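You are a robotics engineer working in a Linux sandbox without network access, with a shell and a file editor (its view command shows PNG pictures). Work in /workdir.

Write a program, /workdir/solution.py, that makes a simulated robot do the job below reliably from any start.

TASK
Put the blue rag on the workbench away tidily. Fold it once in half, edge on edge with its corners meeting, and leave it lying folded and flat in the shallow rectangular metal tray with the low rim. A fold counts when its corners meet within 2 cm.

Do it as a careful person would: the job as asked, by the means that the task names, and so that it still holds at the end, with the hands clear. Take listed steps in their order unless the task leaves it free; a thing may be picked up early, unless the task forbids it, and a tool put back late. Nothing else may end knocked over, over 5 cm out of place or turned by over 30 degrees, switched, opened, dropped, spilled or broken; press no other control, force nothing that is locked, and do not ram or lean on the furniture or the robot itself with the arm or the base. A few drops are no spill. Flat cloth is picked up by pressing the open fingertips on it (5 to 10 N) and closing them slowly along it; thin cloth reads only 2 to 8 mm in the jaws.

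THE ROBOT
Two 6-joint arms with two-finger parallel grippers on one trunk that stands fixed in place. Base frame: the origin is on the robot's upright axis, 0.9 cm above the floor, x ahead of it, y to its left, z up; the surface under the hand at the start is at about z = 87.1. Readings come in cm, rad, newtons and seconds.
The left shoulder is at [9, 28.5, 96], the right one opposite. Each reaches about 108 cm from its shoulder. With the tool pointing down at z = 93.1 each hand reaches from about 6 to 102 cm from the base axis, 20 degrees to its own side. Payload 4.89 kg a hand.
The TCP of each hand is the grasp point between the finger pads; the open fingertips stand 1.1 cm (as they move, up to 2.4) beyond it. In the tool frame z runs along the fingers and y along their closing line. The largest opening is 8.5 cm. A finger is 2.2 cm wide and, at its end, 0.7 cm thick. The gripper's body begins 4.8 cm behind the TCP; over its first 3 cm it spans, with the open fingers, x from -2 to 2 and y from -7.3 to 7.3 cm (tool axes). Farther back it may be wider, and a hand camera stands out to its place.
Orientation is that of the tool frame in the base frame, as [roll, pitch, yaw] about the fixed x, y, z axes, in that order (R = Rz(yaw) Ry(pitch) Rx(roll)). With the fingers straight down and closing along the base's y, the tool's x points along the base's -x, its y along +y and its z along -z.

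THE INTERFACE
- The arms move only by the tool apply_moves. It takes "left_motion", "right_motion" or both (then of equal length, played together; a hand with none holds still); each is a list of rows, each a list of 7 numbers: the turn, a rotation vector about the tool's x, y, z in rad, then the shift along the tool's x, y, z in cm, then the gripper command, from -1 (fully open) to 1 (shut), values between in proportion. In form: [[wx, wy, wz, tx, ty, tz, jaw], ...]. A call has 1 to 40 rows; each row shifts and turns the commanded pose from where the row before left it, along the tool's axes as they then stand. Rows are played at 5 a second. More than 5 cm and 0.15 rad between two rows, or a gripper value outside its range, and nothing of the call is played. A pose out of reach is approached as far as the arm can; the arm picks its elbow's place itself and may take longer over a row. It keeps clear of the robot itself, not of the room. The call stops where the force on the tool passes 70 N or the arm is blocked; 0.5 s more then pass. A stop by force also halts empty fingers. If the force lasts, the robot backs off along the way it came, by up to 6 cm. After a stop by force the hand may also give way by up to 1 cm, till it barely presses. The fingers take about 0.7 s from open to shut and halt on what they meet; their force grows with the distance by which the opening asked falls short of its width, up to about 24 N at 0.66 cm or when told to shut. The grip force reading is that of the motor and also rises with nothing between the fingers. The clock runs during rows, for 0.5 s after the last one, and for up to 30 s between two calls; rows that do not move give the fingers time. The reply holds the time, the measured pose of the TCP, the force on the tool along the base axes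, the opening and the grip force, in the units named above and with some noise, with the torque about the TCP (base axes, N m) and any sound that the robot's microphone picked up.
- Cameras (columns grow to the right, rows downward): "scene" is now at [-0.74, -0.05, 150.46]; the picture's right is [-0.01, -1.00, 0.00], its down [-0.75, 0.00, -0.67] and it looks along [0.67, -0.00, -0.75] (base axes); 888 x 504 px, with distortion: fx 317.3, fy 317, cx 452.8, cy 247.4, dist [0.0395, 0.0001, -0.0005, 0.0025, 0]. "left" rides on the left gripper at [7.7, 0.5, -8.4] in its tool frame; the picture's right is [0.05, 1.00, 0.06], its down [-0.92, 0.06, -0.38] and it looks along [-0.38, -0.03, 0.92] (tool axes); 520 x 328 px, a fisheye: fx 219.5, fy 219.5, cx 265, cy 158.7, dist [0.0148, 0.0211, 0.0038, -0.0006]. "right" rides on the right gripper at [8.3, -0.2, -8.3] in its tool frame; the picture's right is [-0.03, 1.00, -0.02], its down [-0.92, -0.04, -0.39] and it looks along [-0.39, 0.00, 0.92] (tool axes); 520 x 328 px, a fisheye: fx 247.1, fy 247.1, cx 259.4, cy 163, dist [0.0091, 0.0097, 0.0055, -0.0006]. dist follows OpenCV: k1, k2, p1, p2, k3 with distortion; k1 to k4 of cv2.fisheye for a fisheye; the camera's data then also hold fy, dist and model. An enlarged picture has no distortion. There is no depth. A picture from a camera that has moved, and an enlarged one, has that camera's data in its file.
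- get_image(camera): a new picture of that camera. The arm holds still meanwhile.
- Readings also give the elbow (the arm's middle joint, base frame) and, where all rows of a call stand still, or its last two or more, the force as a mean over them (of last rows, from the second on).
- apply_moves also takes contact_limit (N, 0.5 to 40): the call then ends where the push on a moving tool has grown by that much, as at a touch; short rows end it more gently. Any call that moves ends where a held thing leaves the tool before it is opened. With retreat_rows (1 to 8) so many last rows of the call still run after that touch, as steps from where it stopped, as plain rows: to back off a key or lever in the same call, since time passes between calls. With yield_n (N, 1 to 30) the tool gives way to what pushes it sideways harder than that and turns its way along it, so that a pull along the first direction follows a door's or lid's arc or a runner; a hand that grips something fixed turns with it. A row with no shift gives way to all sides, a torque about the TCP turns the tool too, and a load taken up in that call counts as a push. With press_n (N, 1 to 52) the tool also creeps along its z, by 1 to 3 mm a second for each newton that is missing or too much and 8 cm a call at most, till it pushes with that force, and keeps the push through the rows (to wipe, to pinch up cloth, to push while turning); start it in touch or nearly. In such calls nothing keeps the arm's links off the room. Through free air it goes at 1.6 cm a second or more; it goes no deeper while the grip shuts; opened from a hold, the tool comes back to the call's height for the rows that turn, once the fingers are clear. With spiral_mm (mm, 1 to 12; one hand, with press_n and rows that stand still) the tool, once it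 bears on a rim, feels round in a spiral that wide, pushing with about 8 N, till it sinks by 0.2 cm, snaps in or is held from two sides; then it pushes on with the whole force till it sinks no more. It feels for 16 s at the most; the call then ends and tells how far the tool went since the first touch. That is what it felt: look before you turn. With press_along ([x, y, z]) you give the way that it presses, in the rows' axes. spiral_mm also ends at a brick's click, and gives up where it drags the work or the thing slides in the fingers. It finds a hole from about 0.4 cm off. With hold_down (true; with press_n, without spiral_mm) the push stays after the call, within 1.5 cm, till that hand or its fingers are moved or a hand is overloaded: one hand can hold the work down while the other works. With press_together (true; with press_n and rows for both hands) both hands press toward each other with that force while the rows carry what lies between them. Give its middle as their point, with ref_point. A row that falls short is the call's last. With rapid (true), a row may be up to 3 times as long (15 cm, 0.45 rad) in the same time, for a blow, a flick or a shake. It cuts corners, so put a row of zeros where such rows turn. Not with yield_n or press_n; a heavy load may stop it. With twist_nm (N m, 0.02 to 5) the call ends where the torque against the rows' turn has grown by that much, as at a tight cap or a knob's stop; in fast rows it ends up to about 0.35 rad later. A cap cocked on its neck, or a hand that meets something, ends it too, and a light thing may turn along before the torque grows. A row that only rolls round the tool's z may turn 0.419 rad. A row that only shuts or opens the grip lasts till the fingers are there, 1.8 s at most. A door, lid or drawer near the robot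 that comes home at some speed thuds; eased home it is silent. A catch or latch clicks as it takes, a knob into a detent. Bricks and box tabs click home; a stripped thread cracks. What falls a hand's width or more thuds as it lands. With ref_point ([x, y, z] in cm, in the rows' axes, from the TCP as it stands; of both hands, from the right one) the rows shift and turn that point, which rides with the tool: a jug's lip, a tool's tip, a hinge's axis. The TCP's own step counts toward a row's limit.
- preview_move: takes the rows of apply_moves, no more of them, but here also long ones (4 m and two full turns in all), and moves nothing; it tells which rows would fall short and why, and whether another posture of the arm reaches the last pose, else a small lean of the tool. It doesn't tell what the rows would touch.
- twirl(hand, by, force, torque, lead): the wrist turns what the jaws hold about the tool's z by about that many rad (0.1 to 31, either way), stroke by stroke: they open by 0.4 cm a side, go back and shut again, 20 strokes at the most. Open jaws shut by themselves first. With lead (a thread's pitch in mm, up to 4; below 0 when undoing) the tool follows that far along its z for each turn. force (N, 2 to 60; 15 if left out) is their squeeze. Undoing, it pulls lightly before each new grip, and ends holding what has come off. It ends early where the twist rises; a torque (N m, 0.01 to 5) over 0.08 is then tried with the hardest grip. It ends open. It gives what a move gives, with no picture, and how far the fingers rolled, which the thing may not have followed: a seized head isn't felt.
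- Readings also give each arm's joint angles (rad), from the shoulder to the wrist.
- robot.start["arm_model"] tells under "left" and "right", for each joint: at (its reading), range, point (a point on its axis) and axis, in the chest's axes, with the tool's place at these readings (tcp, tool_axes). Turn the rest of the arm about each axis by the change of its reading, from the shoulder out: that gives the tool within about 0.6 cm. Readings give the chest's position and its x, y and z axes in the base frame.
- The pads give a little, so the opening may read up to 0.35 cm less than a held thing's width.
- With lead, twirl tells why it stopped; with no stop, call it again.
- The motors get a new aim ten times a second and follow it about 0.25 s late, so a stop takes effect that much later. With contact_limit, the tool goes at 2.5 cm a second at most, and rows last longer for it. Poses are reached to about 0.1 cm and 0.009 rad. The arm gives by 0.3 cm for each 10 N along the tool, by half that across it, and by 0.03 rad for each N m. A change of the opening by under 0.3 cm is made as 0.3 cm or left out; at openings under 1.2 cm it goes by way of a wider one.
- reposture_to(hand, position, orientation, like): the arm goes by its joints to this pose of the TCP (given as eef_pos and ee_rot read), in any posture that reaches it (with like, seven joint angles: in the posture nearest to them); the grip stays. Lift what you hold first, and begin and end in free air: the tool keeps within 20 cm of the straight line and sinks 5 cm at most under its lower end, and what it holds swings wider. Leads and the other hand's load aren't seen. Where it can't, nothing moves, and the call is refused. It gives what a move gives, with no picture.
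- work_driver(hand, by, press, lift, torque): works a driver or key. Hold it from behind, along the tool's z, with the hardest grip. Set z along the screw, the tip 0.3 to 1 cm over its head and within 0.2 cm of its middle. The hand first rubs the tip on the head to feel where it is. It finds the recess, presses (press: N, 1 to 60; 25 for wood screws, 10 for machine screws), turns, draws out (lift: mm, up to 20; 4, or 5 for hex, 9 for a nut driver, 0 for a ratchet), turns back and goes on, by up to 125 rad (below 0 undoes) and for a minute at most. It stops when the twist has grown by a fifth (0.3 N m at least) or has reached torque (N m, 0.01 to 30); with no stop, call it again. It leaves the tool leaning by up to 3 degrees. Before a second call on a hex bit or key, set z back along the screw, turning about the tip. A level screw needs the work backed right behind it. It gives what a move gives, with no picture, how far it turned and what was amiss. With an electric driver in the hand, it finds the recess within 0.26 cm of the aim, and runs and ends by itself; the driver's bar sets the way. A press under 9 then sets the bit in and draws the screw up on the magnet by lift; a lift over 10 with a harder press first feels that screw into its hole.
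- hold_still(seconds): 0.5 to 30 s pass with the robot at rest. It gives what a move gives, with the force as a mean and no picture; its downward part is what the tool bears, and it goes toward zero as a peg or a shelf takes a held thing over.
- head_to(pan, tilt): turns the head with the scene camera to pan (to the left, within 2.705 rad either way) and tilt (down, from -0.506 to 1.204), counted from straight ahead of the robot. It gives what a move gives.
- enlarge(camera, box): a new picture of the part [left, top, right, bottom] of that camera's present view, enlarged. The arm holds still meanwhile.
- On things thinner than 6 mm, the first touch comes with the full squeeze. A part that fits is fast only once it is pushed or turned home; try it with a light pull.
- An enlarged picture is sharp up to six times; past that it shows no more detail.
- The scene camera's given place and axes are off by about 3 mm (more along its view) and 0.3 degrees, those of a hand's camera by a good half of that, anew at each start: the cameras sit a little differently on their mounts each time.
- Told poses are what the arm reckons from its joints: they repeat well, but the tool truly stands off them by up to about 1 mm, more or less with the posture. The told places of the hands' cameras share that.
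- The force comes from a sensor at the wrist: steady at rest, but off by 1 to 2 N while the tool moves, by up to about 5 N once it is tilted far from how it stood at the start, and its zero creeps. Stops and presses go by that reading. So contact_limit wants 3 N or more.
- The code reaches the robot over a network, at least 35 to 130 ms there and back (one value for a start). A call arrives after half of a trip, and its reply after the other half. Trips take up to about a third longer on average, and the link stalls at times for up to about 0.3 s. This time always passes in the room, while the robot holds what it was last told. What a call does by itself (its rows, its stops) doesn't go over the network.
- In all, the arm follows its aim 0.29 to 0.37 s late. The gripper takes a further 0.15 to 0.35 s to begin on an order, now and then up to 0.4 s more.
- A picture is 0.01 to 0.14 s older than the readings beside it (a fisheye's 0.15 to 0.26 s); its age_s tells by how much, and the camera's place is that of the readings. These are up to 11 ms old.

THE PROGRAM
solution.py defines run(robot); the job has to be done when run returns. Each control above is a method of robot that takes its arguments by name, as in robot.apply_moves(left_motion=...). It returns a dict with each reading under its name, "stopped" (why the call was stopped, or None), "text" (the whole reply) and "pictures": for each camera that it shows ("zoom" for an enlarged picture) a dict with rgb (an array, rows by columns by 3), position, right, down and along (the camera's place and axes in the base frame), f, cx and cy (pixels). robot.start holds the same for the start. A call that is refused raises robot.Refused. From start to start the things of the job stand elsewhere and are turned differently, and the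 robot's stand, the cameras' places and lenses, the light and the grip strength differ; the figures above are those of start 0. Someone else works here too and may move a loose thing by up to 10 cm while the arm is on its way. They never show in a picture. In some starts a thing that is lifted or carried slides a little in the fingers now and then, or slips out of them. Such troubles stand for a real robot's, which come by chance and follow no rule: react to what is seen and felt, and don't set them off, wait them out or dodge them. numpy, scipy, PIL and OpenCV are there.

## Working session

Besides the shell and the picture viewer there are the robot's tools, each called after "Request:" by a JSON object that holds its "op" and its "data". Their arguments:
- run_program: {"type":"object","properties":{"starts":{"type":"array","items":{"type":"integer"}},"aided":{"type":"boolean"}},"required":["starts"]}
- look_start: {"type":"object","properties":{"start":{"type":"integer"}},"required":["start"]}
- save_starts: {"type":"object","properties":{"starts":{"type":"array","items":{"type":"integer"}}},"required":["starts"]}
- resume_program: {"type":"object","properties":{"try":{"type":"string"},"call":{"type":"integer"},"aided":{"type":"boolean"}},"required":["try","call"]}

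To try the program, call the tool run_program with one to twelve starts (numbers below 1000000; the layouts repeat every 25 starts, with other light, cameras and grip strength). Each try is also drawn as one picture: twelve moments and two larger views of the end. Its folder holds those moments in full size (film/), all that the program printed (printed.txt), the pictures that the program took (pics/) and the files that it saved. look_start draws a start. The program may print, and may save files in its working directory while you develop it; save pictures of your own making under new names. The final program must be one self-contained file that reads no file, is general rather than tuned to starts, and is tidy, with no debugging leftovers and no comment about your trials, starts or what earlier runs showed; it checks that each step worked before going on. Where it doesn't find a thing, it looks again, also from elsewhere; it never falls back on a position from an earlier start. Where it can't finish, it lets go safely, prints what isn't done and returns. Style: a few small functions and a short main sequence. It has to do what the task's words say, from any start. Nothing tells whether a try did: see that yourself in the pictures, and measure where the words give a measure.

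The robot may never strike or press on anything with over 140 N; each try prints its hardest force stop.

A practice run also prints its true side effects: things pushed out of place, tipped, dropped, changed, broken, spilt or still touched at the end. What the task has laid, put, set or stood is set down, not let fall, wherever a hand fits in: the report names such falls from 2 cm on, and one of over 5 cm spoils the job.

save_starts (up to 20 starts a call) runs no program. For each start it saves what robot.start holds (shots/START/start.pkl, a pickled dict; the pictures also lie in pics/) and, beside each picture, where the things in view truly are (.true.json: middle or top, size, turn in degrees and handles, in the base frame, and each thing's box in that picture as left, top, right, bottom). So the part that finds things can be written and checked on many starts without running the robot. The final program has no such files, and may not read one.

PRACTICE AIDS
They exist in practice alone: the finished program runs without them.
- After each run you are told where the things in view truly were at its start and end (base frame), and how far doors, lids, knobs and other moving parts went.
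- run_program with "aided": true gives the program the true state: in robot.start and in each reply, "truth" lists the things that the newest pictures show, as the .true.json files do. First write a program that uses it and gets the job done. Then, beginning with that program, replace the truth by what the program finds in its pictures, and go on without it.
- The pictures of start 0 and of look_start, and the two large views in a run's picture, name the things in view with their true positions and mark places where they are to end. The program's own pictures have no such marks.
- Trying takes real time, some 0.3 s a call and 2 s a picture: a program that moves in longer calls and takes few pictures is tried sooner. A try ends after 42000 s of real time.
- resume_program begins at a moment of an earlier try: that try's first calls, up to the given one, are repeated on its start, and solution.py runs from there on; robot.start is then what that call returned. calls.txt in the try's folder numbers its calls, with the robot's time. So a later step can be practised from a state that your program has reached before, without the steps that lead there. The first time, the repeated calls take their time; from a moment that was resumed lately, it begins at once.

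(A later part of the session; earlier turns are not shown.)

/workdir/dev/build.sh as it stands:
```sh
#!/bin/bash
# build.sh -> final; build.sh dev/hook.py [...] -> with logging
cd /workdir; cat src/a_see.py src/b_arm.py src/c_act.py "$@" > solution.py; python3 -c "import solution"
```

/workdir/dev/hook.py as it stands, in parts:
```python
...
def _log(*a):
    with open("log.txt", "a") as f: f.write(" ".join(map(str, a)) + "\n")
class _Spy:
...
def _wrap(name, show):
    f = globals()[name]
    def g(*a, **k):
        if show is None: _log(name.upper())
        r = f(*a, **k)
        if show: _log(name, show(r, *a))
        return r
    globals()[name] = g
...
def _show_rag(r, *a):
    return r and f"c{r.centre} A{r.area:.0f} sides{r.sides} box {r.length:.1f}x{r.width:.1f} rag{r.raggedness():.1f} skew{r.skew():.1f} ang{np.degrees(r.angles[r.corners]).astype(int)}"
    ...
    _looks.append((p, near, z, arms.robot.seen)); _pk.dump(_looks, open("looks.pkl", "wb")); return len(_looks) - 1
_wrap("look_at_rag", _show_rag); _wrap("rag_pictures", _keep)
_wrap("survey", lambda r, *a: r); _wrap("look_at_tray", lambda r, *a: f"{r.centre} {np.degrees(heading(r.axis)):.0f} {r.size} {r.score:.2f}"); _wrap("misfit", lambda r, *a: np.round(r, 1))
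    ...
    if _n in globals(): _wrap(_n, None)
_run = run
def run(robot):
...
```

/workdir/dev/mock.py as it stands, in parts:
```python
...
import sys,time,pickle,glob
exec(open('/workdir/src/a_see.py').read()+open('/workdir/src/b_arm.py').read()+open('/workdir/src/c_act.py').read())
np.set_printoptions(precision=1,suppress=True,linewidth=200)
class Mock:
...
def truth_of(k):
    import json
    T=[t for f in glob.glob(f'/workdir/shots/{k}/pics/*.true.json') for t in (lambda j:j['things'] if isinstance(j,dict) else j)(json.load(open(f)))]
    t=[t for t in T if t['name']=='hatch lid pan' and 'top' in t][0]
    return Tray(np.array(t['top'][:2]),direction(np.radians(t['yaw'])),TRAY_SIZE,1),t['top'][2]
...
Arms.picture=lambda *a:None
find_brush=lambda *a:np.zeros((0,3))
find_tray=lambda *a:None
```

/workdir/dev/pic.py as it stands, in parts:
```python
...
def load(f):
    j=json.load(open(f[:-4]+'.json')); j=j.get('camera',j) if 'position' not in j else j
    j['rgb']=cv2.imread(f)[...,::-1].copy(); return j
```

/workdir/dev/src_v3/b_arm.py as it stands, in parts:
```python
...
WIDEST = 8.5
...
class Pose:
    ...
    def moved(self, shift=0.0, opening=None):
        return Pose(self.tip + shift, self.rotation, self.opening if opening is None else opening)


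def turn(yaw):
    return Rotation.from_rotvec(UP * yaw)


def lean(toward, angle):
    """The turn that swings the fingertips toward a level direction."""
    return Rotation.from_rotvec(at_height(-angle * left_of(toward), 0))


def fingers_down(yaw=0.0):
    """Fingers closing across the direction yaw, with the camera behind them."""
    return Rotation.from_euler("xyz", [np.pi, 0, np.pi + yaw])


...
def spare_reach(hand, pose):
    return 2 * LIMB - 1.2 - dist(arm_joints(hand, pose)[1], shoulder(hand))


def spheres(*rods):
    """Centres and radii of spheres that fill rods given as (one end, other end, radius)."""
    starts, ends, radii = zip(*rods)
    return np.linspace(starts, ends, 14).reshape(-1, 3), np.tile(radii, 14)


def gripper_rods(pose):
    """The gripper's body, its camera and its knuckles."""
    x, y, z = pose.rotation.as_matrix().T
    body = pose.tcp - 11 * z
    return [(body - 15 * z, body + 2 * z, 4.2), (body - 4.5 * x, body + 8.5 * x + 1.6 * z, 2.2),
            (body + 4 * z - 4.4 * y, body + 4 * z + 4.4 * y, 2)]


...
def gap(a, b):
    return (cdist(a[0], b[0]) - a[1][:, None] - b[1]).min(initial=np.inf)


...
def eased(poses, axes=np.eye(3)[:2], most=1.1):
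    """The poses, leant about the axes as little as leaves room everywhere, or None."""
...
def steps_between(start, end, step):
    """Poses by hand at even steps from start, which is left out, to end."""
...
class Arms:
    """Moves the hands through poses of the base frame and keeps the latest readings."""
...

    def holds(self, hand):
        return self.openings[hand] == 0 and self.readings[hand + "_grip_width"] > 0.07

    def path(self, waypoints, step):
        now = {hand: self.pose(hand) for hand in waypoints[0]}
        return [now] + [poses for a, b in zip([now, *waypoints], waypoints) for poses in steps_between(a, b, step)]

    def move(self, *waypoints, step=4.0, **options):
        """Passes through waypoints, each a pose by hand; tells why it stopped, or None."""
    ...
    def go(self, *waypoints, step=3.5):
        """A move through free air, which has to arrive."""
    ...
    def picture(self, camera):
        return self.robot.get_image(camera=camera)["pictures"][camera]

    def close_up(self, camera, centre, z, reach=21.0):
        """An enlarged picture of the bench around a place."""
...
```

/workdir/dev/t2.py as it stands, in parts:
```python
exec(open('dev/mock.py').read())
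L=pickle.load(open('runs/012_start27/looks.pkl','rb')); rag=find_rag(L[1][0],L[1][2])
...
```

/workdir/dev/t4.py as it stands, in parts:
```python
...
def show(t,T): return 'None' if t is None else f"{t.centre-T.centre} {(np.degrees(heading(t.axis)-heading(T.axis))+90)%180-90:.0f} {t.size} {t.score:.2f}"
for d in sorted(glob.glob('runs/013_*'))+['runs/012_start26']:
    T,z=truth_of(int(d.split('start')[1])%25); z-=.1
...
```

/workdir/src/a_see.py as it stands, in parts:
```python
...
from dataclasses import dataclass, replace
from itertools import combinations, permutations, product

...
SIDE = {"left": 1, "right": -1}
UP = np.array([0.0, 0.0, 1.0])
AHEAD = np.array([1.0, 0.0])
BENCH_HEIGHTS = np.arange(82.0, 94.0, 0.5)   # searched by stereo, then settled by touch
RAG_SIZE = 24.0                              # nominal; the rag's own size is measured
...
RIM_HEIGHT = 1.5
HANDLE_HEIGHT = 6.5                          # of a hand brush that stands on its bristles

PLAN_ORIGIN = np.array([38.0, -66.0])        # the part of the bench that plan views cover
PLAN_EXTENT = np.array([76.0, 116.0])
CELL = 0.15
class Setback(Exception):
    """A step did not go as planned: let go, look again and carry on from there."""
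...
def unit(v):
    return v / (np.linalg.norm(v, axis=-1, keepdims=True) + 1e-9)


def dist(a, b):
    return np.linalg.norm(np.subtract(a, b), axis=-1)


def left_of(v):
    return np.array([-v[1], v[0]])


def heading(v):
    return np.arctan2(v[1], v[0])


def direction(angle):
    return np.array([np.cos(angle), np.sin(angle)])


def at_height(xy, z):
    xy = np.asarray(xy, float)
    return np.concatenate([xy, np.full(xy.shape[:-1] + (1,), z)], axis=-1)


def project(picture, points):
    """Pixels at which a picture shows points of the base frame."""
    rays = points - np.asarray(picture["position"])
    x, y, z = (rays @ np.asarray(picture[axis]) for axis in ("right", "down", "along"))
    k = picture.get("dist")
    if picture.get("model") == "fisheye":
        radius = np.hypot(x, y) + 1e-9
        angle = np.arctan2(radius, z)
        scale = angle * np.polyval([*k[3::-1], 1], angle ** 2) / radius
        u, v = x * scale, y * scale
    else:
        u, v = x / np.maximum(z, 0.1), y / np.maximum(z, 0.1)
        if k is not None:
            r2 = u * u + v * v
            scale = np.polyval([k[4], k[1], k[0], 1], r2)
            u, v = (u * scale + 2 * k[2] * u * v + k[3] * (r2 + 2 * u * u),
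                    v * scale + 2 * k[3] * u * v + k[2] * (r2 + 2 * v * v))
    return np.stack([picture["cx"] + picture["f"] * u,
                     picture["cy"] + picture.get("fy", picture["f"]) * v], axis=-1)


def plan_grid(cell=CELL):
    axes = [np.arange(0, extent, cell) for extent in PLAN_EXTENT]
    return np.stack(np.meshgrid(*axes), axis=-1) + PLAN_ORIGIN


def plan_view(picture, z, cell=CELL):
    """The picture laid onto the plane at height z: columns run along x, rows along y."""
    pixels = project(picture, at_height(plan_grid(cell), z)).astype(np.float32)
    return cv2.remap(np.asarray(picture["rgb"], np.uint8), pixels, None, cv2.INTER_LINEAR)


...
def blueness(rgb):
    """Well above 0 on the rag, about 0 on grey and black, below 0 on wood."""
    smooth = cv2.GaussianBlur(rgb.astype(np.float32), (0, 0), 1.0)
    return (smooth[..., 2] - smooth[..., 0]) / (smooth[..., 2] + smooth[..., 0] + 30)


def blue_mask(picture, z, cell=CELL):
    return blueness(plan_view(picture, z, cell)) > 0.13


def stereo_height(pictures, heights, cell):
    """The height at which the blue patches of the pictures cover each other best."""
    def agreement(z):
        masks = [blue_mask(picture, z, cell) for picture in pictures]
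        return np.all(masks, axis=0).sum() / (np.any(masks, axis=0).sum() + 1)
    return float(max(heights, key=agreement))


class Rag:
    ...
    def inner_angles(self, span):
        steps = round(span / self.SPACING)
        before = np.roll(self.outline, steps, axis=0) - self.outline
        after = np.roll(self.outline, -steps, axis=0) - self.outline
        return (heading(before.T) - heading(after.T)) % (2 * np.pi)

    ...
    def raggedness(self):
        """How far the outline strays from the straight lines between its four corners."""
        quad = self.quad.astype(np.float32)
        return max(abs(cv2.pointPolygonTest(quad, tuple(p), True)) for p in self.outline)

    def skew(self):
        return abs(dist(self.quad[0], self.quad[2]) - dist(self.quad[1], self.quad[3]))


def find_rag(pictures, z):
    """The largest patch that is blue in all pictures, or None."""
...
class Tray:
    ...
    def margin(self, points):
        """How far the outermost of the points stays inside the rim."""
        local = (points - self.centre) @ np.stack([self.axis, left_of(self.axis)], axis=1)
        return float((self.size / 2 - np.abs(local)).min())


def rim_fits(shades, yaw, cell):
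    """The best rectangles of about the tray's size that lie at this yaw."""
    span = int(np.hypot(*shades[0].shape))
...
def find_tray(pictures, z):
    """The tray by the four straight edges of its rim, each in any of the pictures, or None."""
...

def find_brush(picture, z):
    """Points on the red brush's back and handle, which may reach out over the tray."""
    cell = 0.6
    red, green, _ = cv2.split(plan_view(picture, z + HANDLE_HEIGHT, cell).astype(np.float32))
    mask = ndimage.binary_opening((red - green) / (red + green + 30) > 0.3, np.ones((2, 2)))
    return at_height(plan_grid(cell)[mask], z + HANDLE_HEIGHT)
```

```bash
cd /workdir && cat > dev/t5.py <<'E'
import pickle,cv2,numpy as np
ims=[]
for d in ['013_start27','013_start29','013_start30','013_start32','013_start35','010_start12']:
    L=pickle.load(open('runs/'+d+'/looks.pkl','rb')); p=L[1][0][-1]['rgb']; h,w=p.shape[:2]; p=p[h//8:h*7//8,w//8:w*7//8]
    ims.append(cv2.resize(np.ascontiguousarray(p[::-1,::-1,::-1]),(400,400)))
cv2.imwrite('dev/s.png',np.vstack([np.hstack(ims[:3]),np.hstack(ims[3:])]))
E
python3 dev/t5.py; grep TRUE runs/010_start12/log.txt | head -1
```

```text
  2 TRUE [[66.2, -11.0, 87.5], [90.2, -11.3, 87.5], [90.2, 12.8, 87.5], [71.7, 6.4, 88.1]] h1.9 0.98 MEET [24.1 18.3]
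```

View /workdir/dev/s.png

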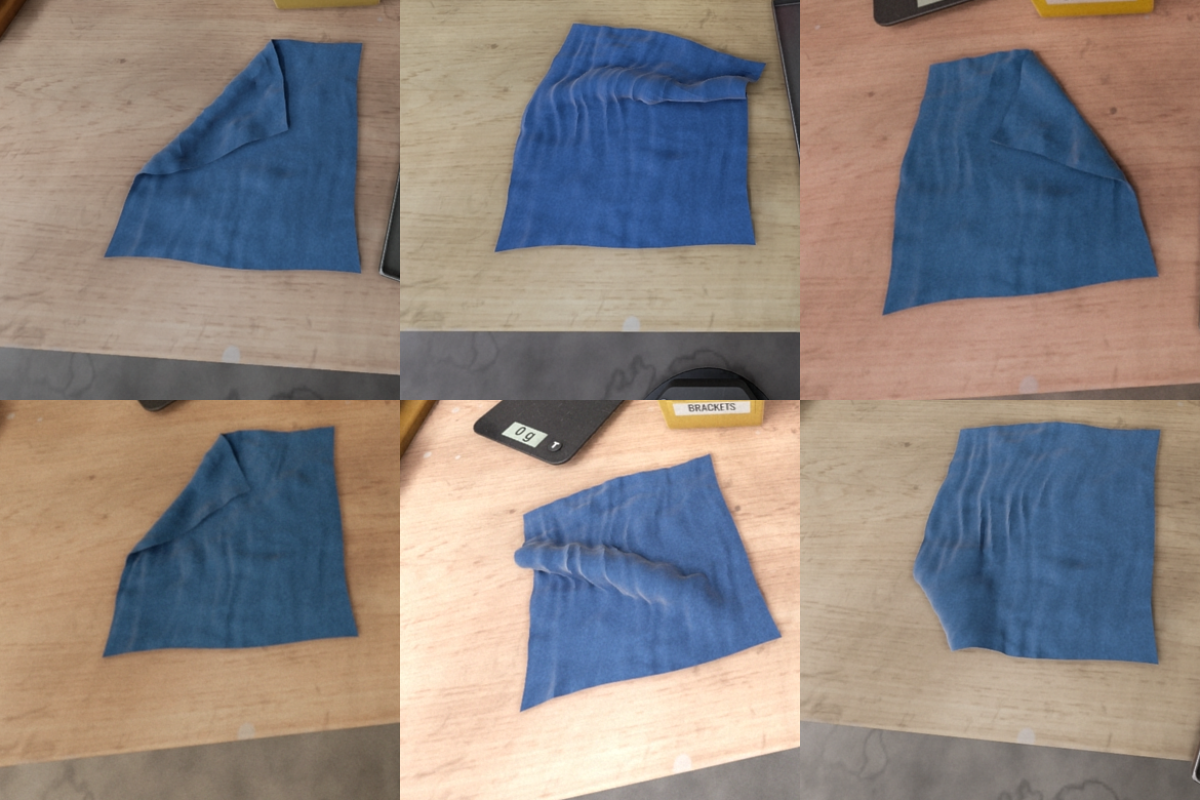

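```bash
cd /workdir && python3 - <<'E'
s=open('src/a_see.py').read()
a=s.index('def find_brush')
s=s[:a]+'''def find_obstacles(picture, z):
    """Points on the tall things near the work: the red brush's handle and the yellow bin."""
    def coloured(channel, height, least, cell=0.6):
        more, less = cv2.split(plan_view(picture, height, cell).astype(np.float32))[channel:channel + 2]
        mask = ndimage.binary_opening((more - less) / (more + less + 30) > least, np.ones((2, 2)))
        return plan_grid(cell)[mask & ~ndimage.binary_erosion(mask)]
    red, yellow = coloured(0, z + HANDLE_HEIGHT, 0.3), coloured(1, z, 0.42)
    return np.vstack([at_height(red, z + HANDLE_HEIGHT),
                      *(at_height(yellow, z + up) for up in np.linspace(3, BIN_HEIGHT, 4))])


'''
s=s.replace('''HANDLE_HEIGHT = 6.5                          # of a hand brush that stands on its bristles
''','''HANDLE_HEIGHT = 6.5                          # of a hand brush that stands on its bristles
BIN_HEIGHT = 11.0
''')
s=s.replace('''        return float((self.size / 2 - np.abs(local)).min())
''','''        return float((self.size / 2 - np.abs(local)).min())

    def matches(self, other):
        return dist(self.centre, other.centre) < 1.4 and abs(self.axis @ left_of(other.axis)) < 0.09
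''')
open('src/a_see.py','w').write(s)
s=open('src/b_arm.py').read()
s=s.replace('''def turn(yaw):
    return Rotation.from_rotvec(UP * yaw)


''','')
s=s.replace('''    def holds(self, hand):''','''    def poses(self):
        return {hand: self.pose(hand) for hand in SIDE}

    def holds(self, hand):''')
open('src/b_arm.py','w').write(s)
E
cat > src/c_act.py <<'E'
# ---------------------------------------------------------------- looking

@dataclass
class Bench:
    """What has been learnt about this workbench and what was last seen on it."""
    z: float                      # height of its top
    spot: np.ndarray              # where the rag first lay, so there is room to spread it
    size: float                   # the rag's side
    rag_place: np.ndarray         # where to look for the rag first
    rag: Rag = None
    tray: Tray = None
    obstacles: np.ndarray = None
    crease: np.ndarray = None     # the way from the hems to the fold, as the rag was laid down
    twist: float = 0.0            # of the hands in the latest grip
    spreads: int = 0


def viewing_pose(hand, target, z, aside=0.0):
    """A pose whose camera sees the bench around the target, clear of the fingers."""
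    for angle in np.arange(0.05, 0.7, 0.05):
        rotation = lean(AHEAD, angle) * fingers_down()
        tip = at_height(target + [0, aside], z) - rotation.apply([2.4, 0, 28.8])
        pose = Pose(tip, rotation, WIDEST)
        if spare_reach(hand, pose) > 0:
            break
    return pose


def parked(hand, z):
    return Pose(np.array([52.0, 34.0 * SIDE[hand], z + 28]), fingers_down(), WIDEST)


def spot_rag(arms, z):
    """The rag's rough place by the head camera, which looks around until it shows."""
    for pan, tilt in ((-0.1, 0.7), (0.3, 0.8), (-0.5, 0.8), (0.0, 1.0)):
        arms.robot.head_to(pan=pan, tilt=tilt)
        pictures = [arms.picture(camera) for camera in ("scene", *SIDE)]
        for other in pictures[1:]:
            rag = find_rag([pictures[0], other], z)
            if rag:
                return rag.centre
        arms.go({hand: parked(hand, z) for hand in SIDE})
    raise Setback("the rag is not to be seen on the bench")


def rag_pictures(arms, near, z):
    """Close-ups from both hands, taken again until they are centred on the rag."""
    for _ in range(4):
        arms.go({hand: viewing_pose(hand, near, z, 12 * SIDE[hand]) for hand in SIDE})
        pictures = [arms.close_up(hand, near, z) for hand in SIDE]
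        rag = find_rag(pictures, z)
        if rag and dist(rag.centre, near) < 3.5:
            return pictures
        near = rag.centre if rag else spot_rag(arms, z)
    raise Setback("there is no clear view of the rag")


def survey(arms):
    z = BENCH_HEIGHTS.mean()
    pictures = rag_pictures(arms, spot_rag(arms, z), z)
    z = stereo_height(pictures, BENCH_HEIGHTS, 0.5)
    z = stereo_height(pictures, z + np.arange(-0.5, 0.6, 0.1), 0.25) - 0.4
    rag = find_rag(pictures, z)
    size = np.clip(np.sort(rag.sides)[2] + 0.4, 0.92 * RAG_SIZE, 1.08 * RAG_SIZE)
    return Bench(z, (rag.outline.min(axis=0) + rag.outline.max(axis=0)) / 2, size, rag.centre)


def look_at_tray(arms, bench):
    """Sights the tray from the hand or the head, then measures it from straight above."""
    rough = bench.tray
    for lookout in ([0, -30], [-8, -40], [8, -20], [0, 15]):
        for camera in ("right", "scene"):
            rough = rough or find_tray([arms.picture(camera)], bench.z)
        near = rough.centre if rough else bench.spot + lookout
        arms.go({"left": parked("left", bench.z), "right": viewing_pose("right", near, bench.z)})
        rough = find_tray([arms.close_up("right", near, bench.z)], bench.z)
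        if rough and dist(rough.centre, near) < 5:
            return rough
    raise Setback("the tray is not to be seen")


def look(arms, bench):
    bench.tray = look_at_tray(arms, bench)
    bench.obstacles = find_obstacles(arms.picture("right"), bench.z)
    bench.rag = find_rag(rag_pictures(arms, bench.rag_place, bench.z + 0.2), bench.z + 0.2)
    bench.rag_place = bench.rag.centre


def misfit(picture, rag, z):
    """The area near a hand's camera where the rag is not as it was seen before."""
    view = plan_view(picture, z)
    near = dist(plan_grid(), picture["position"][:2]) < 17
    slack = np.ones((9, 9), np.uint8)
    appeared = (blueness(view) > 0.2) & blue_mask(picture, z + 2.5) & (cv2.dilate(rag.mask, slack) == 0)
    vanished = (blueness(view) < -0.05) & (view.max(axis=2) > 110) & (cv2.erode(rag.mask, slack) > 0)
    return ((appeared | vanished) & near).sum() * CELL ** 2


def is_open(bench):
    """Whether the rag lies as a full square; creases that outlast several spreads are put up with."""
    rag, slack = bench.rag, min(2.2, 1.0 + 0.3 * bench.spreads)
    return (np.ptp(rag.sides) < slack and rag.skew() < slack + 0.4
            and rag.raggedness() < slack + 0.5 and rag.area > 0.85 * bench.size ** 2)


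def is_folded(bench):
    """Whether the outline is that of half the rag, which it is only while the corners meet."""
    rag, size = bench.rag, bench.size
    short, _, long, _ = np.sort(rag.sides)
    return (bench.crease is not None and short > size / 2 - 2.5 and long > size - 2.5
            and rag.width < size / 2 + 2 and rag.length < size + 2 and rag.raggedness() < 2.2)


# ---------------------------------------------------------------- handling cloth

PINCH = 3.0   # the opening from which the fingers gather the cloth


@dataclass
class Pair:
    """Both hands side by side, moving as one; yaw is the way that the pair faces.

    With no twist the hands close along the line between them, with a quarter turn across it.
    """
    place: np.ndarray
    yaw: float
    span: float
    twist: float = 0.0
    tilt: float = 0.0

    @classmethod
    def between(cls, left, right, inset, **more):
        return cls((left + right) / 2, heading(left_of(right - left)), dist(left, right) - 2 * inset, **more)

    def advanced(self, ahead):
        return replace(self, place=self.place + ahead * direction(self.yaw))

    def at(self, z, tilt=0.0, opening=0.0, aside=0.0):
        along = direction(self.yaw)
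        span = self.span - (0 if self.twist else PINCH - opening)   # the inner fingers stay put
        rotation = lean(along, self.tilt + tilt) * fingers_down(self.yaw + self.twist)
        return {hand: Pose(at_height(self.place + (aside + side * span / 2) * left_of(along), z), rotation, opening)
                for hand, side in SIDE.items()}

    def standing(self, z, opening):
        """Poses that set both fingertips of each hand down at once, or None."""
        closing = left_of(direction(self.yaw + self.twist))
        tightest = eased(self.at(z + 4), at_height([closing], 0), 0.5)
        return tightest and {hand: Pose(pose.tip + 1.1 * abs(tightest[hand].rotation.as_matrix()[2, 0]) * UP,
                                        tightest[hand].rotation, opening)
                             for hand, pose in self.at(z, opening=opening).items()}

    def swing(self, other, z):
        """Waypoints to the other pair's place and yaw, on which the hands keep their distance."""
        count = 2 + int(abs(other.yaw - self.yaw) / 0.1)
        return [replace(self, place=place, yaw=yaw).at(z) for place, yaw
                in zip(np.linspace(self.place, other.place, count), np.linspace(self.yaw, other.yaw, count))]


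def shifted(poses, shift=0.0, opening=None):
    return {hand: pose.moved(shift, opening) for hand, pose in poses.items()}


def can_pinch(bench, pair):
    """Whether both hands reach, clear of the tall things and of the tray's rim."""
    poses = pair.standing(bench.z, PINCH) if -1.2 < pair.yaw < 2.4 else None
    return poses and all(gap(spheres(*gripper_rods(pose)), (bench.obstacles, 0)) > 0.6
                         and abs(bench.tray.margin(pose.tip[:2])) > 2 for pose in poses.values())


def pinch(arms, bench, pair):
    """Presses the fingertips on the rag and shuts them slowly, so that it rises between them."""
    poses = pair.standing(bench.z, PINCH)
    arms.go(shifted(poses, 18 * UP), shifted(poses, 3 * UP))
    if not arms.move(shifted(poses, -2 * UP), step=0.4, contact_limit=4):
        raise Setback("the fingers felt no bench")
    above = np.mean([arms.pose(hand).tip[2] - pose.tip[2] for hand, pose in poses.items()])
    if above > 1.4:
        raise Setback("a hand met something above the rag")
    if max(misfit(arms.picture(hand), bench.rag, bench.z) for hand in SIDE) > 12:
        raise Setback("the rag has moved")
    bench.z, bench.twist, bench.crease = bench.z + above, pair.twist, None
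    openings = [PINCH] * 5 + [2.6, 2.15, 1.7, 1.25, 0, 0]
    arms.move(*(pair.standing(bench.z, opening) for opening in openings), press_n=7)
    if not all(map(arms.holds, SIDE)):
        unpinch(arms, bench, pair)
        raise Setback("the fingers caught no cloth")


def unpinch(arms, bench, pair):
    """Opens the fingers along the bench, which smooths the gathered cloth out again."""
    openings = [0] * 5 + [1.3, 1.8, 2.3, 2.8, 3.3, 3.8, 3.8, 3.8]
    arms.move(*(pair.standing(bench.z + 0.2, opening) for opening in openings), press_n=5)


def carry(arms, *waypoints, step=1.3):
    arms.go(*waypoints, step=step)
    if not all(map(arms.holds, SIDE)):
        raise Setback("the rag slipped out")


def rise(arms, z):
    arms.go({hand: pose.moved(max(0, z + 18 - pose.tip[2]) * UP) for hand, pose in arms.poses().items()}, step=2.5)


def let_go(arms, bench):
    """Trails the rag, if it is still held, onto its free spot, and lifts the hands clear."""
    holder = next(filter(arms.holds, SIDE), None)
    rise(arms, bench.z + (14 if holder else 0))
    if holder:
        bench.rag_place = bench.spot
        rest = {hand: parked(hand, bench.z) for hand in SIDE}
        arms.go(*({**rest, holder: Pose(at_height(bench.spot + [-2, out * SIDE[holder]], bench.z + up),
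                                        fingers_down(bench.twist), opening)}
                  for out, up, opening in ((-13, 32, 0), (-13, 26, 0), (4, 6, 0), (11, 1.5, 0))), step=2)
        arms.go({holder: arms.pose(holder).moved(opening=PINCH)})
        rise(arms, bench.z)


# ---------------------------------------------------------------- spreading

def edge_grips(rag, size):
    """Grips at two corners that may be the ends of one edge: (doubt, pair, way to the rag's body)."""
    wide = rag.inner_angles(6.0)
    for i, j in permutations(rag.corners, 2):
        ends = rag.outline[[i, j]]
        between = np.roll(rag.outline, -i, axis=0)[:(j - i) % len(rag.outline) + 1]
        bend = np.abs((between - ends[0]) @ unit(left_of(ends[1] - ends[0]))).max()
        odd = sum(max(0, abs(a[k] - 1.53) - 0.2) for k in (i, j) for a in (rag.angles, wide))
        doubt = abs(dist(*ends) - size) + max(0, bend - 1) + 5 * odd
        for way, tilt in ((1, 0.0), (-1, 0.35)) if 14 < dist(*ends) < size + 1.5 else ():
            pair = Pair.between(*ends[::way], inset=2.5, tilt=tilt).advanced(way * (1.2 - tilt))
            yield doubt + 0.8 * abs(pair.yaw) + 2 * tilt, pair, way


def spread(arms, bench):
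    """Hangs the rag from two neighbouring corners, so that it falls open, and lays it out."""
    for _, pair, way in sorted(edge_grips(bench.rag, bench.size), key=lambda grip: grip[0]):
        if can_pinch(bench, pair):
            break
    else:
        raise Setback("no two corners of the rag can be taken")
    pinch(arms, bench, pair)
    z, hang = bench.z, bench.size - 1.5
    bench.rag_place = bench.spot - 2.5 * AHEAD
    end = replace(pair, place=bench.rag_place, yaw=0.0).advanced(way * (1 - bench.size / 2))
    carry(arms, pair.advanced(3 * way).at(z + 10),
          *pair.advanced(6 * way).swing(end.advanced(18 * way), z + hang + 3), step=2)
    points = ((hang + 2.5, hang + 1, 0.5), (12, hang - 10, 0.5), (2.5, 3, 0.2), (0, 0.7 + pair.tilt, 0))
    carry(arms, *(end.advanced(way * back).at(z + up, way * tilt) for back, up, tilt in points))
    unpinch(arms, bench, end)
    rise(arms, z)
    bench.spreads += 1


# ---------------------------------------------------------------- folding into the tray

P = dict(ltilt=0.3, bias=0.3, pat=0.6, last=0.0)


@dataclass
class Landing:
    """A way to lay the doubled rag across the tray: hems first, then paid out and towed in."""
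    over: Pair     # above the tray's middle
    way: int       # whether the hands then go forward or backward
    aside: float   # they come down so far along the tray, and are towed to its middle once they are low

    def waypoints(self, bench):
        hang, tow, tilt = (bench.size - PINCH) / 2, max(1.5, 1.2 * abs(self.aside)), P["ltilt"]
        points = [(-3 - tow, hang + 4.3, 0, 1), (-2 - tow, hang + 1.8, 0.2, 1), (1.5 - tow, hang - 1.2, tilt, 1),
                  (hang - 0.5 - tow, 3.3, tilt, 1), (hang, 1.2, tilt, P["last"])]
        return [self.over.advanced(self.way * (on - hang / 2 - 0.7)).at(bench.z + up, -self.way * tilt, 0, part * self.aside)
                for on, up, tilt, part in points]

    def clearance(self, poses, bench):
        """How near the grippers and the rag that trails from them are to the tall things."""
        left, right = (poses[hand].tip for hand in SIDE)
        beyond, hang = 2.5 * unit(left - right), (bench.size - PINCH) / 2
        drop = min(hang, left[2] - bench.z)
        fall = at_height(self.way * direction(self.over.yaw) * (drop - hang), -drop)
        rods = [(top, top + fall, 0.5) for top in np.linspace(left + beyond, right - beyond, 12)]
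        for pose in poses.values():
            rods += [(pose.tip, pose.tip - pose.rotation.apply(9 * UP), 3), *gripper_rods(pose)]
        return gap(spheres(*rods), (bench.obstacles, 0))

    def cost(self, bench):
        wanted = self.waypoints(bench)
        found = list(takewhile(bool, map(eased, wanted)))
        if len(found) < len(wanted):
            return np.inf
        leaning = max((a[hand].rotation.inv() * b[hand].rotation).magnitude()
                      for a, b in zip(wanted, found) for hand in SIDE)
        nearest = min(self.clearance(poses, bench)
                      for a, b in zip(found, found[1:]) for poses in steps_between(a, b, 1.5))
        return leaning + 0.1 * abs(self.over.yaw) + 0.1 * abs(self.aside) + max(0, 1.8 - nearest)


def plan_landing(pair, bench):
    """The landing that keeps clear of the tall things with the least leaning and towing."""
    yaws = [heading(sign * left_of(bench.tray.axis)) for sign in (1, -1)]
    landings = [Landing(replace(pair, place=bench.tray.centre, yaw=yaw), way, aside)
                for yaw, way, aside in product(yaws, (1, -1), np.arange(-6, 7, 1.5)) if -1.2 < yaw < 2.4]
    best = min(landings, key=lambda landing: landing.cost(bench))
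    if best.cost(bench) > 3.5:
        raise Setback("there is no clear way into the tray")
    return best


def crease_grip(bench):
    """The grip at both ends of the line along which the rag is, or is to be, folded."""
    quad = bench.rag.quad
    if is_folded(bench):
        ends = quad[np.argsort(quad @ bench.crease)[2:]] - 0.8 * bench.crease
    else:
        ends = (quad[::2] + quad[1::2]) / 2
    for left, right in permutations(ends):
        pair = Pair.between(left, right, inset=2.0, twist=-np.pi / 2)
        if can_pinch(bench, pair):
            return pair
    return None


def carry_to_tray(arms, bench, pair, landing):
    """Brings the hanging rag to where its landing begins, and follows the tray if that has moved."""
    for _ in range(4):
        start = np.mean([pose.tip for pose in landing.waypoints(bench)[0].values()], axis=0)
        before, pair = pair, replace(landing.over, place=start[:2])
        carry(arms, *before.swing(pair, start[2]), step=2)
        tray = find_tray([arms.picture(camera) for camera in SIDE], bench.z)
        if not tray:
            break
        if tray.matches(bench.tray):
            return landing
        bench.tray = tray
        landing = plan_landing(pair, bench)
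    raise Setback("the tray is not where it was")


def fold_into_tray(arms, bench, pair):
    """Lifts the rag by its midline, so that the halves hang together, and lays them in the tray."""
    landing = plan_landing(pair, bench)
    pair = pair.advanced(-P["bias"] * landing.way)   # the upper half comes out a little longer
    pinch(arms, bench, pair)
    landing = carry_to_tray(arms, bench, pair, landing)
    bench.rag_place = bench.tray.centre
    carry(arms, *landing.waypoints(bench))
    bench.crease = landing.way * direction(landing.over.yaw)
    poses, on = arms.poses(), at_height(bench.crease, 0)
    arms.go(shifted(poses, 0.3 * on + 0.6 * UP, 2.2))
    arms.go(shifted(poses, 1.3 * on + 4 * UP, 2.2), step=1.8)
    if P["pat"]:
        arms.go(shifted(poses, 4 * UP))
        arms.move(shifted(poses, -P["pat"] * UP), step=0.4, contact_limit=3)
    rise(arms, bench.z)
    arms.go(replace(pair, place=bench.spot, yaw=0.0).at(bench.z + 25, opening=WIDEST))


# ---------------------------------------------------------------- the job

def run(robot):
    arms = Arms(robot)
    bench = survey(arms)
    for _ in range(8):
        try:
            look(arms, bench)
            if is_folded(bench) and bench.tray.margin(bench.rag.outline) > -0.3:
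                break
            pair = (is_open(bench) or is_folded(bench)) and crease_grip(bench)
            if pair:
                fold_into_tray(arms, bench, pair)
            else:
                spread(arms, bench)
        except (Setback, robot.Refused) as setback:
            print("Setback:", setback)
            let_go(arms, bench)
E
python3 - <<'E'
s=open('/workdir/dev/hook.py').read()
a=s.index('_wrap("look_at_rag"'); b=s.index('_run = run')
s=s[:a]+'''_wrap("look", lambda r, arms, b: _show_rag(b.rag) + f" open {is_open(b)} folded {is_folded(b)} margin {b.tray.margin(b.rag.outline):.1f} z {b.z:.1f} size {b.size:.1f}"); _wrap("rag_pictures", _keep)
_wrap("misfit", lambda r, *a: np.round(r, 1))
_wrap("plan_landing", lambda r, p, b: f"yaw {r.over.yaw:.2f} way {r.way} aside {r.aside} cost {r.cost(b):.2f}"); _wrap("find_tray", lambda r, *a: r and f"{r.centre} {np.degrees(heading(r.axis)):.0f} {r.size} {r.score:.2f}")
for _n in ("spread", "fold_into_tray", "let_go", "draw_out"):
    if _n in globals(): _wrap(_n, None)
_pinch = pinch
def pinch(arms, bench, pair):
    _log(f"PINCH {pair.place} yaw {pair.yaw:.2f} span {pair.span:.1f} tilt {pair.tilt}"); _pinch(arms, bench, pair)
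_print = print
def print(*a): _log("PRINT", *a); _print(*a)
'''+s[b:]
open('/workdir/dev/hook.py','w').write(s)
s=open('/workdir/dev/mock.py').read()
s=s.replace("find_brush=lambda *a:np.zeros((0,3))\n","").replace("find_tray=lambda *a:None\n","")
open('/workdir/dev/mock.py','w').write(s)
E
cat > dev/dry.py <<'E'
exec(open('dev/mock.py').read())
sys.path.insert(0,'dev'); from pic import load
for d in sorted(glob.glob('runs/013_*'))+['runs/012_start26','runs/011_start8','runs/010_start12']:
    k=int(d.split('start')[1])%25; tray,z=truth_of(k); z-=.1
    L=pickle.load(open(d+'/looks.pkl','rb')); rag=find_rag(L[1][0],L[1][2]); m=Mock(z); t0=time.time()
    pic=min(map(load,glob.glob(d+'/pics/*right.png')),key=lambda p:dist(p['position'],at_height(tray.centre-[12,0],z+39)))
    b=Bench(z,(rag.outline.min(0)+rag.outline.max(0))/2,24,rag.centre,rag,tray,find_obstacles(pic,z)); a=Arms(m); find_tray=lambda *a:tray
    G=[(round(g[0],1),round(g[1].yaw,1),g[2],bool(can_pinch(b,g[1]))) for g in sorted(edge_grips(rag,24),key=lambda g:g[0])[:3]]
    try:
        spread(a,b); rag.quad=b.spot+np.array([[-14.7,-11.7],[8.7,-11.7],[8.7,11.7],[-14.7,11.7]]); p=crease_grip(b); t1=time.time(); l=plan_landing(p,b); t1=time.time()-t1
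        fold_into_tray(a,b,p); r=f'ok yaw {l.over.yaw:.2f} way {l.way} aside {l.aside} cost {l.cost(b):.2f} t{t1:.1f}'
    except Setback as e: r=repr(e)
    print(k,len(b.obstacles),str(G).replace('np.float64',''),r,m.rows,round(m.worst,1),round(m.lean,2),round(time.time()-t0,1))
E
python3 dev/dry.py
```

```text
Traceback (most recent call last):
  File "/workdir/dev/dry.py", line 10, in <module>
    spread(a,b); rag.quad=b.spot+np.array([[-14.7,-11.7],[8.7,-11.7],[8.7,11.7],[-14.7,11.7]]); p=crease_grip(b); t1=time.time(); l=plan_landing(p,b); t1=time.time()-t1
                                                                                                                                    ~~~~~~~~~~~~^^^^^
  File "<string>", line 737, in plan_landing
  File "<string>", line 737, in <lambda>
  File "<string>", line 722, in cost
NameError: name 'takewhile' is not defined
```

```bash
cd /workdir && sed -i 's/^from itertools import combinations, permutations, product$/from itertools import combinations, permutations, product, takewhile/' src/a_see.py && python3 dev/dry.py
```

```text
0 820 [((0.5), (0.1), 1, True), ((1.4), (0.1), -1, True), ((1.9), (-1.5), 1, False)] ok yaw 1.52 way -1 aside 6.0 cost 1.03 t1.9 231 -0.0 0.5 4.5
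2 330 [((0.3), (0.0), 1, True), ((1.9), (1.6), 1, True), ((2.5), (-1.5), -1, False)] ok yaw 1.38 way -1 aside 6.0 cost 0.96 t1.6 225 -0.0 0.5 4.1
3 445 [((0.4), (0.1), 1, True), ((1.3), (0.1), -1, True), ((2.0), (-1.4), 1, False)] ok yaw 1.62 way -1 aside 4.5 cost 0.88 t1.9 230 -0.3 0.5 4.9
4 753 [((0.4), (-0.0), 1, True), ((3.0), (-0.2), -1, True), ((3.3), (-1.7), 1, False)] ok yaw 1.69 way -1 aside 4.5 cost 1.15 t1.9 231 -0.2 0.5 4.5
5 620 [((0.4), (0.1), 1, True), ((1.9), (-1.5), 1, False), ((2.8), (1.6), -1, True)] ok yaw -0.17 way 1 aside 0.0 cost 0.48 t1.4 219 -0.0 0.5 3.4
6 199 [((0.4), (0.0), 1, True), ((1.0), (0.0), -1, True), ((1.7), (1.6), 1, True)] ok yaw 0.28 way 1 aside 0.0 cost 0.47 t1.4 222 -0.0 0.52 3.6
7 420 [((0.8), (0.1), 1, True), ((2.3), (1.7), 1, True), ((2.8), (-1.4), -1, False)] ok yaw 1.62 way -1 aside 1.5 cost 0.68 t1.8 236 -0.2 0.5 4.4
10 306 [((0.9), (0.2), 1, True), ((2.0), (0.3), -1, True), ((2.5), (1.9), 1, False)] ok yaw 1.69 way -1 aside 3.0 cost 1.14 t2.1 237 -0.1 0.61 5.1
1 329 [((0.3), (-0.1), 1, True), ((1.2), (-0.1), -1, True), ((1.8), (1.5), 1, True)] ok yaw 1.40 way -1 aside 4.5 cost 1.09 t1.7 228 -0.1 0.5 4.2
8 697 [((0.6), (0.1), 1, True), ((1.3), (0.1), -1, True), ((2.0), (-1.4), 1, False)] ok yaw 1.75 way -1 aside 4.5 cost 0.97 t2.3 232 -0.2 0.58 5.8
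12 1338 [((1.0), (-0.0), -1, True), ((1.6), (1.6), 1, True), ((2.3), (-1.6), -1, False)] ok yaw 1.17 way -1 aside 0.0 cost 0.21 t1.5 232 -0.0 0.35 3.7
```

```bash
cd /workdir && cat > dev/t6.py <<'E'
exec(open('dev/mock.py').read())
sys.path.insert(0,'dev'); from pic import load
ims=[]
for d in sorted(glob.glob('runs/013_*'))+['runs/011_start8','runs/010_start12']:
    k=int(d.split('start')[1])%25; tray,z=truth_of(k); z-=.1
    pic=min(map(load,glob.glob(d+'/pics/*right.png')),key=lambda p:dist(p['position'],at_height(tray.centre-[12,0],z+39)))
    im=plan_view(pic,z,.33).copy()
    for p in find_obstacles(pic,z): cv2.circle(im,tuple(((p[:2]-PLAN_ORIGIN)/.33).astype(int).tolist()),1,(0,255,0) if abs(p[2]-z-6.5)<.01 else (0,0,255),-1)
    ims.append(im.transpose(1,0,2)[::-1,::-1,::-1])
cv2.imwrite('dev/s.png',np.vstack([np.hstack(ims[:5]),np.hstack(ims[5:])]))
E
python3 dev/t6.py
```

```text
(no output)
```

View /workdir/dev/s.png

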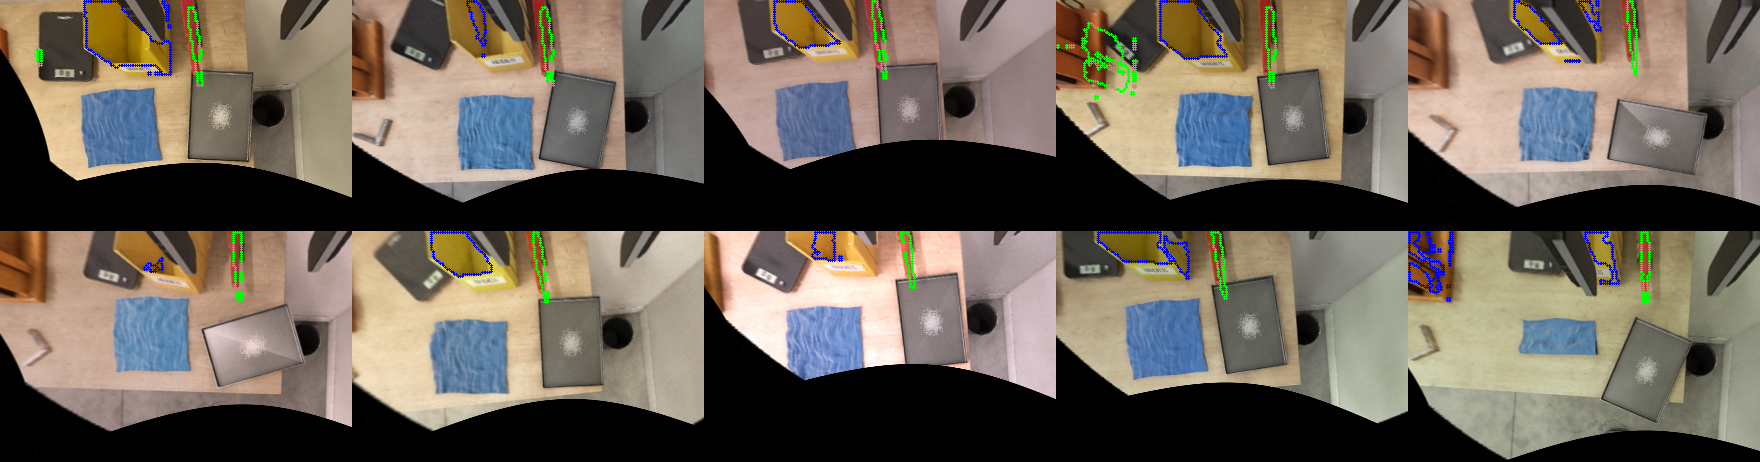

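```bash
cd /workdir && python3 - <<'E'
s=open('src/a_see.py').read()
a=s.index('def find_obstacles')
s=s[:a]+'''def find_obstacles(picture, z):
    """Points on the tall things near the work: the red brush's handle and the yellow bin."""
    def stands_out(channel, height, excess, cell=0.6):
        more, less = cv2.split(plan_view(picture, height, cell).astype(np.float32))[channel:channel + 2]
        tint = (more - less) / (more + less + 30)
        mask = ndimage.binary_opening(tint > np.percentile(tint[more > 0], 65) + excess, np.ones((2, 2)))
        return plan_grid(cell)[mask & ~ndimage.binary_erosion(mask)]
    red, yellow = stands_out(0, z + HANDLE_HEIGHT, 0.21), stands_out(1, z, 0.12)
    return np.vstack([at_height(red, z + HANDLE_HEIGHT),
                      *(at_height(yellow, z + up) for up in np.linspace(3, BIN_HEIGHT, 4))])


'''
open('src/a_see.py','w').write(s)
E
python3 dev/t6.py;  python3 dev/dry.py
```

```text
0 1156 [((0.5), (0.1), 1, True), ((1.4), (0.1), -1, True), ((1.9), (-1.5), 1, False)] ok yaw 1.52 way -1 aside 6.0 cost 1.03 t1.9 231 -0.0 0.5 4.6
2 1351 [((0.3), (0.0), 1, True), ((1.9), (1.6), 1, True), ((2.5), (-1.5), -1, False)] ok yaw 1.38 way -1 aside 6.0 cost 0.96 t2.0 225 -0.0 0.5 4.7
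3 925 [((0.4), (0.1), 1, True), ((1.3), (0.1), -1, True), ((2.0), (-1.4), 1, False)] ok yaw 1.62 way -1 aside 4.5 cost 0.88 t2.0 230 -0.3 0.5 5.0
4 1894 [((0.4), (-0.0), 1, True), ((3.0), (-0.2), -1, True), ((3.3), (-1.7), 1, False)] ok yaw 1.69 way -1 aside 4.5 cost 1.15 t2.2 231 -0.2 0.5 5.2
5 1614 [((0.4), (0.1), 1, True), ((1.9), (-1.5), 1, False), ((2.8), (1.6), -1, True)] ok yaw -0.17 way 1 aside 0.0 cost 0.48 t1.7 219 -0.0 0.5 4.0
6 1363 [((0.4), (0.0), 1, True), ((1.0), (0.0), -1, True), ((1.7), (1.6), 1, False)] ok yaw 0.28 way 1 aside 0.0 cost 0.47 t1.9 222 -0.0 0.52 4.4
7 1386 [((0.8), (0.1), 1, True), ((2.3), (1.7), 1, True), ((2.8), (-1.4), -1, False)] ok yaw 1.62 way -1 aside 1.5 cost 0.68 t2.3 236 -0.2 0.5 5.3
10 1054 [((0.9), (0.2), 1, True), ((2.0), (0.3), -1, True), ((2.5), (1.9), 1, False)] ok yaw 1.69 way -1 aside 3.0 cost 1.14 t2.3 237 -0.1 0.61 5.5
1 1545 [((0.3), (-0.1), 1, True), ((1.2), (-0.1), -1, True), ((1.8), (1.5), 1, True)] ok yaw 1.40 way -1 aside 4.5 cost 1.09 t2.2 228 -0.1 0.5 5.1
8 814 [((0.6), (0.1), 1, True), ((1.3), (0.1), -1, True), ((2.0), (-1.4), 1, False)] ok yaw 1.75 way -1 aside 4.5 cost 0.97 t2.4 232 -0.2 0.58 5.9
12 1260 [((1.0), (-0.0), -1, True), ((1.6), (1.6), 1, True), ((2.3), (-1.6), -1, False)] ok yaw 1.17 way -1 aside 0.0 cost 0.21 t1.4 232 -0.0 0.35 3.6
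```

View /workdir/dev/s.png

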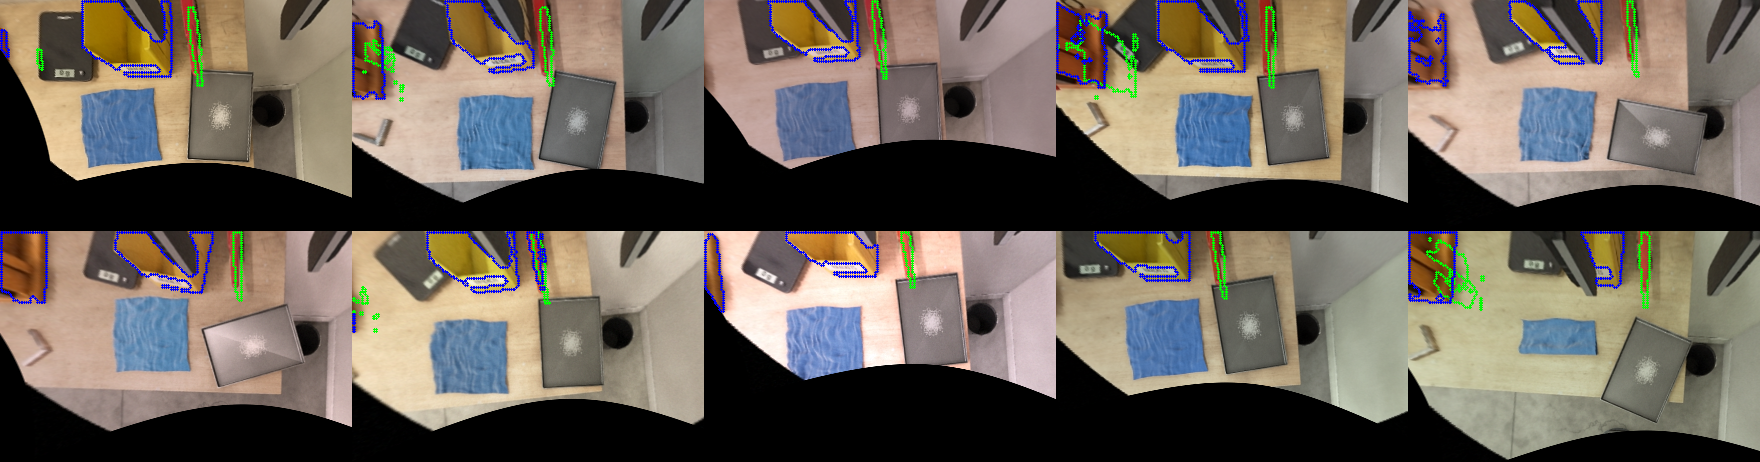

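```bash
cd /workdir && sed -i 's/np.percentile(tint\[more > 0\], 65)/np.percentile(tint[more > 0], 76)/' src/a_see.py && cat > dev/var.py <<'E'

VAR = {0: dict(far=1), 6: dict(far=1, ltilt=.6), 9: dict(ltilt=.6), 11: dict(pat=.9), 5: dict(pat=.9)}
_is_open, _edge_grips = is_open, edge_grips
def is_open(b): return _is_open(b) and not (P.get("far") and b.spreads == 0)
def edge_grips(*a): return [g for g in _edge_grips(*a) if not P.get("far") or g[2] < 0]
E
cat > dev/l.sh <<'E'
#!/bin/bash
# l.sh NNN : short logs of a run
for d in /workdir/runs/$1_start${2:-*}; do echo "== ${d##*/}"; grep -v "^  File\|^    \|^rag_pictures\|^Traceback\|^$\|^FOLD\|^SPREAD" $d/log.txt | awk '!/^  [0-9]+ t=/ || /stopped|sound/' | awk '/TRUE/{t=$0; next} /^misfit/{m=m" "$2; t=""; next} /^find_tray/{f=f" "$NF; next} {if(t&&n++)print t; t=""; print} END{print "misfit" m " tray" f}' | cut -c1-200; done
E
dev/build.sh dev/hook.py dev/var.py
```

```text
(no output)
```

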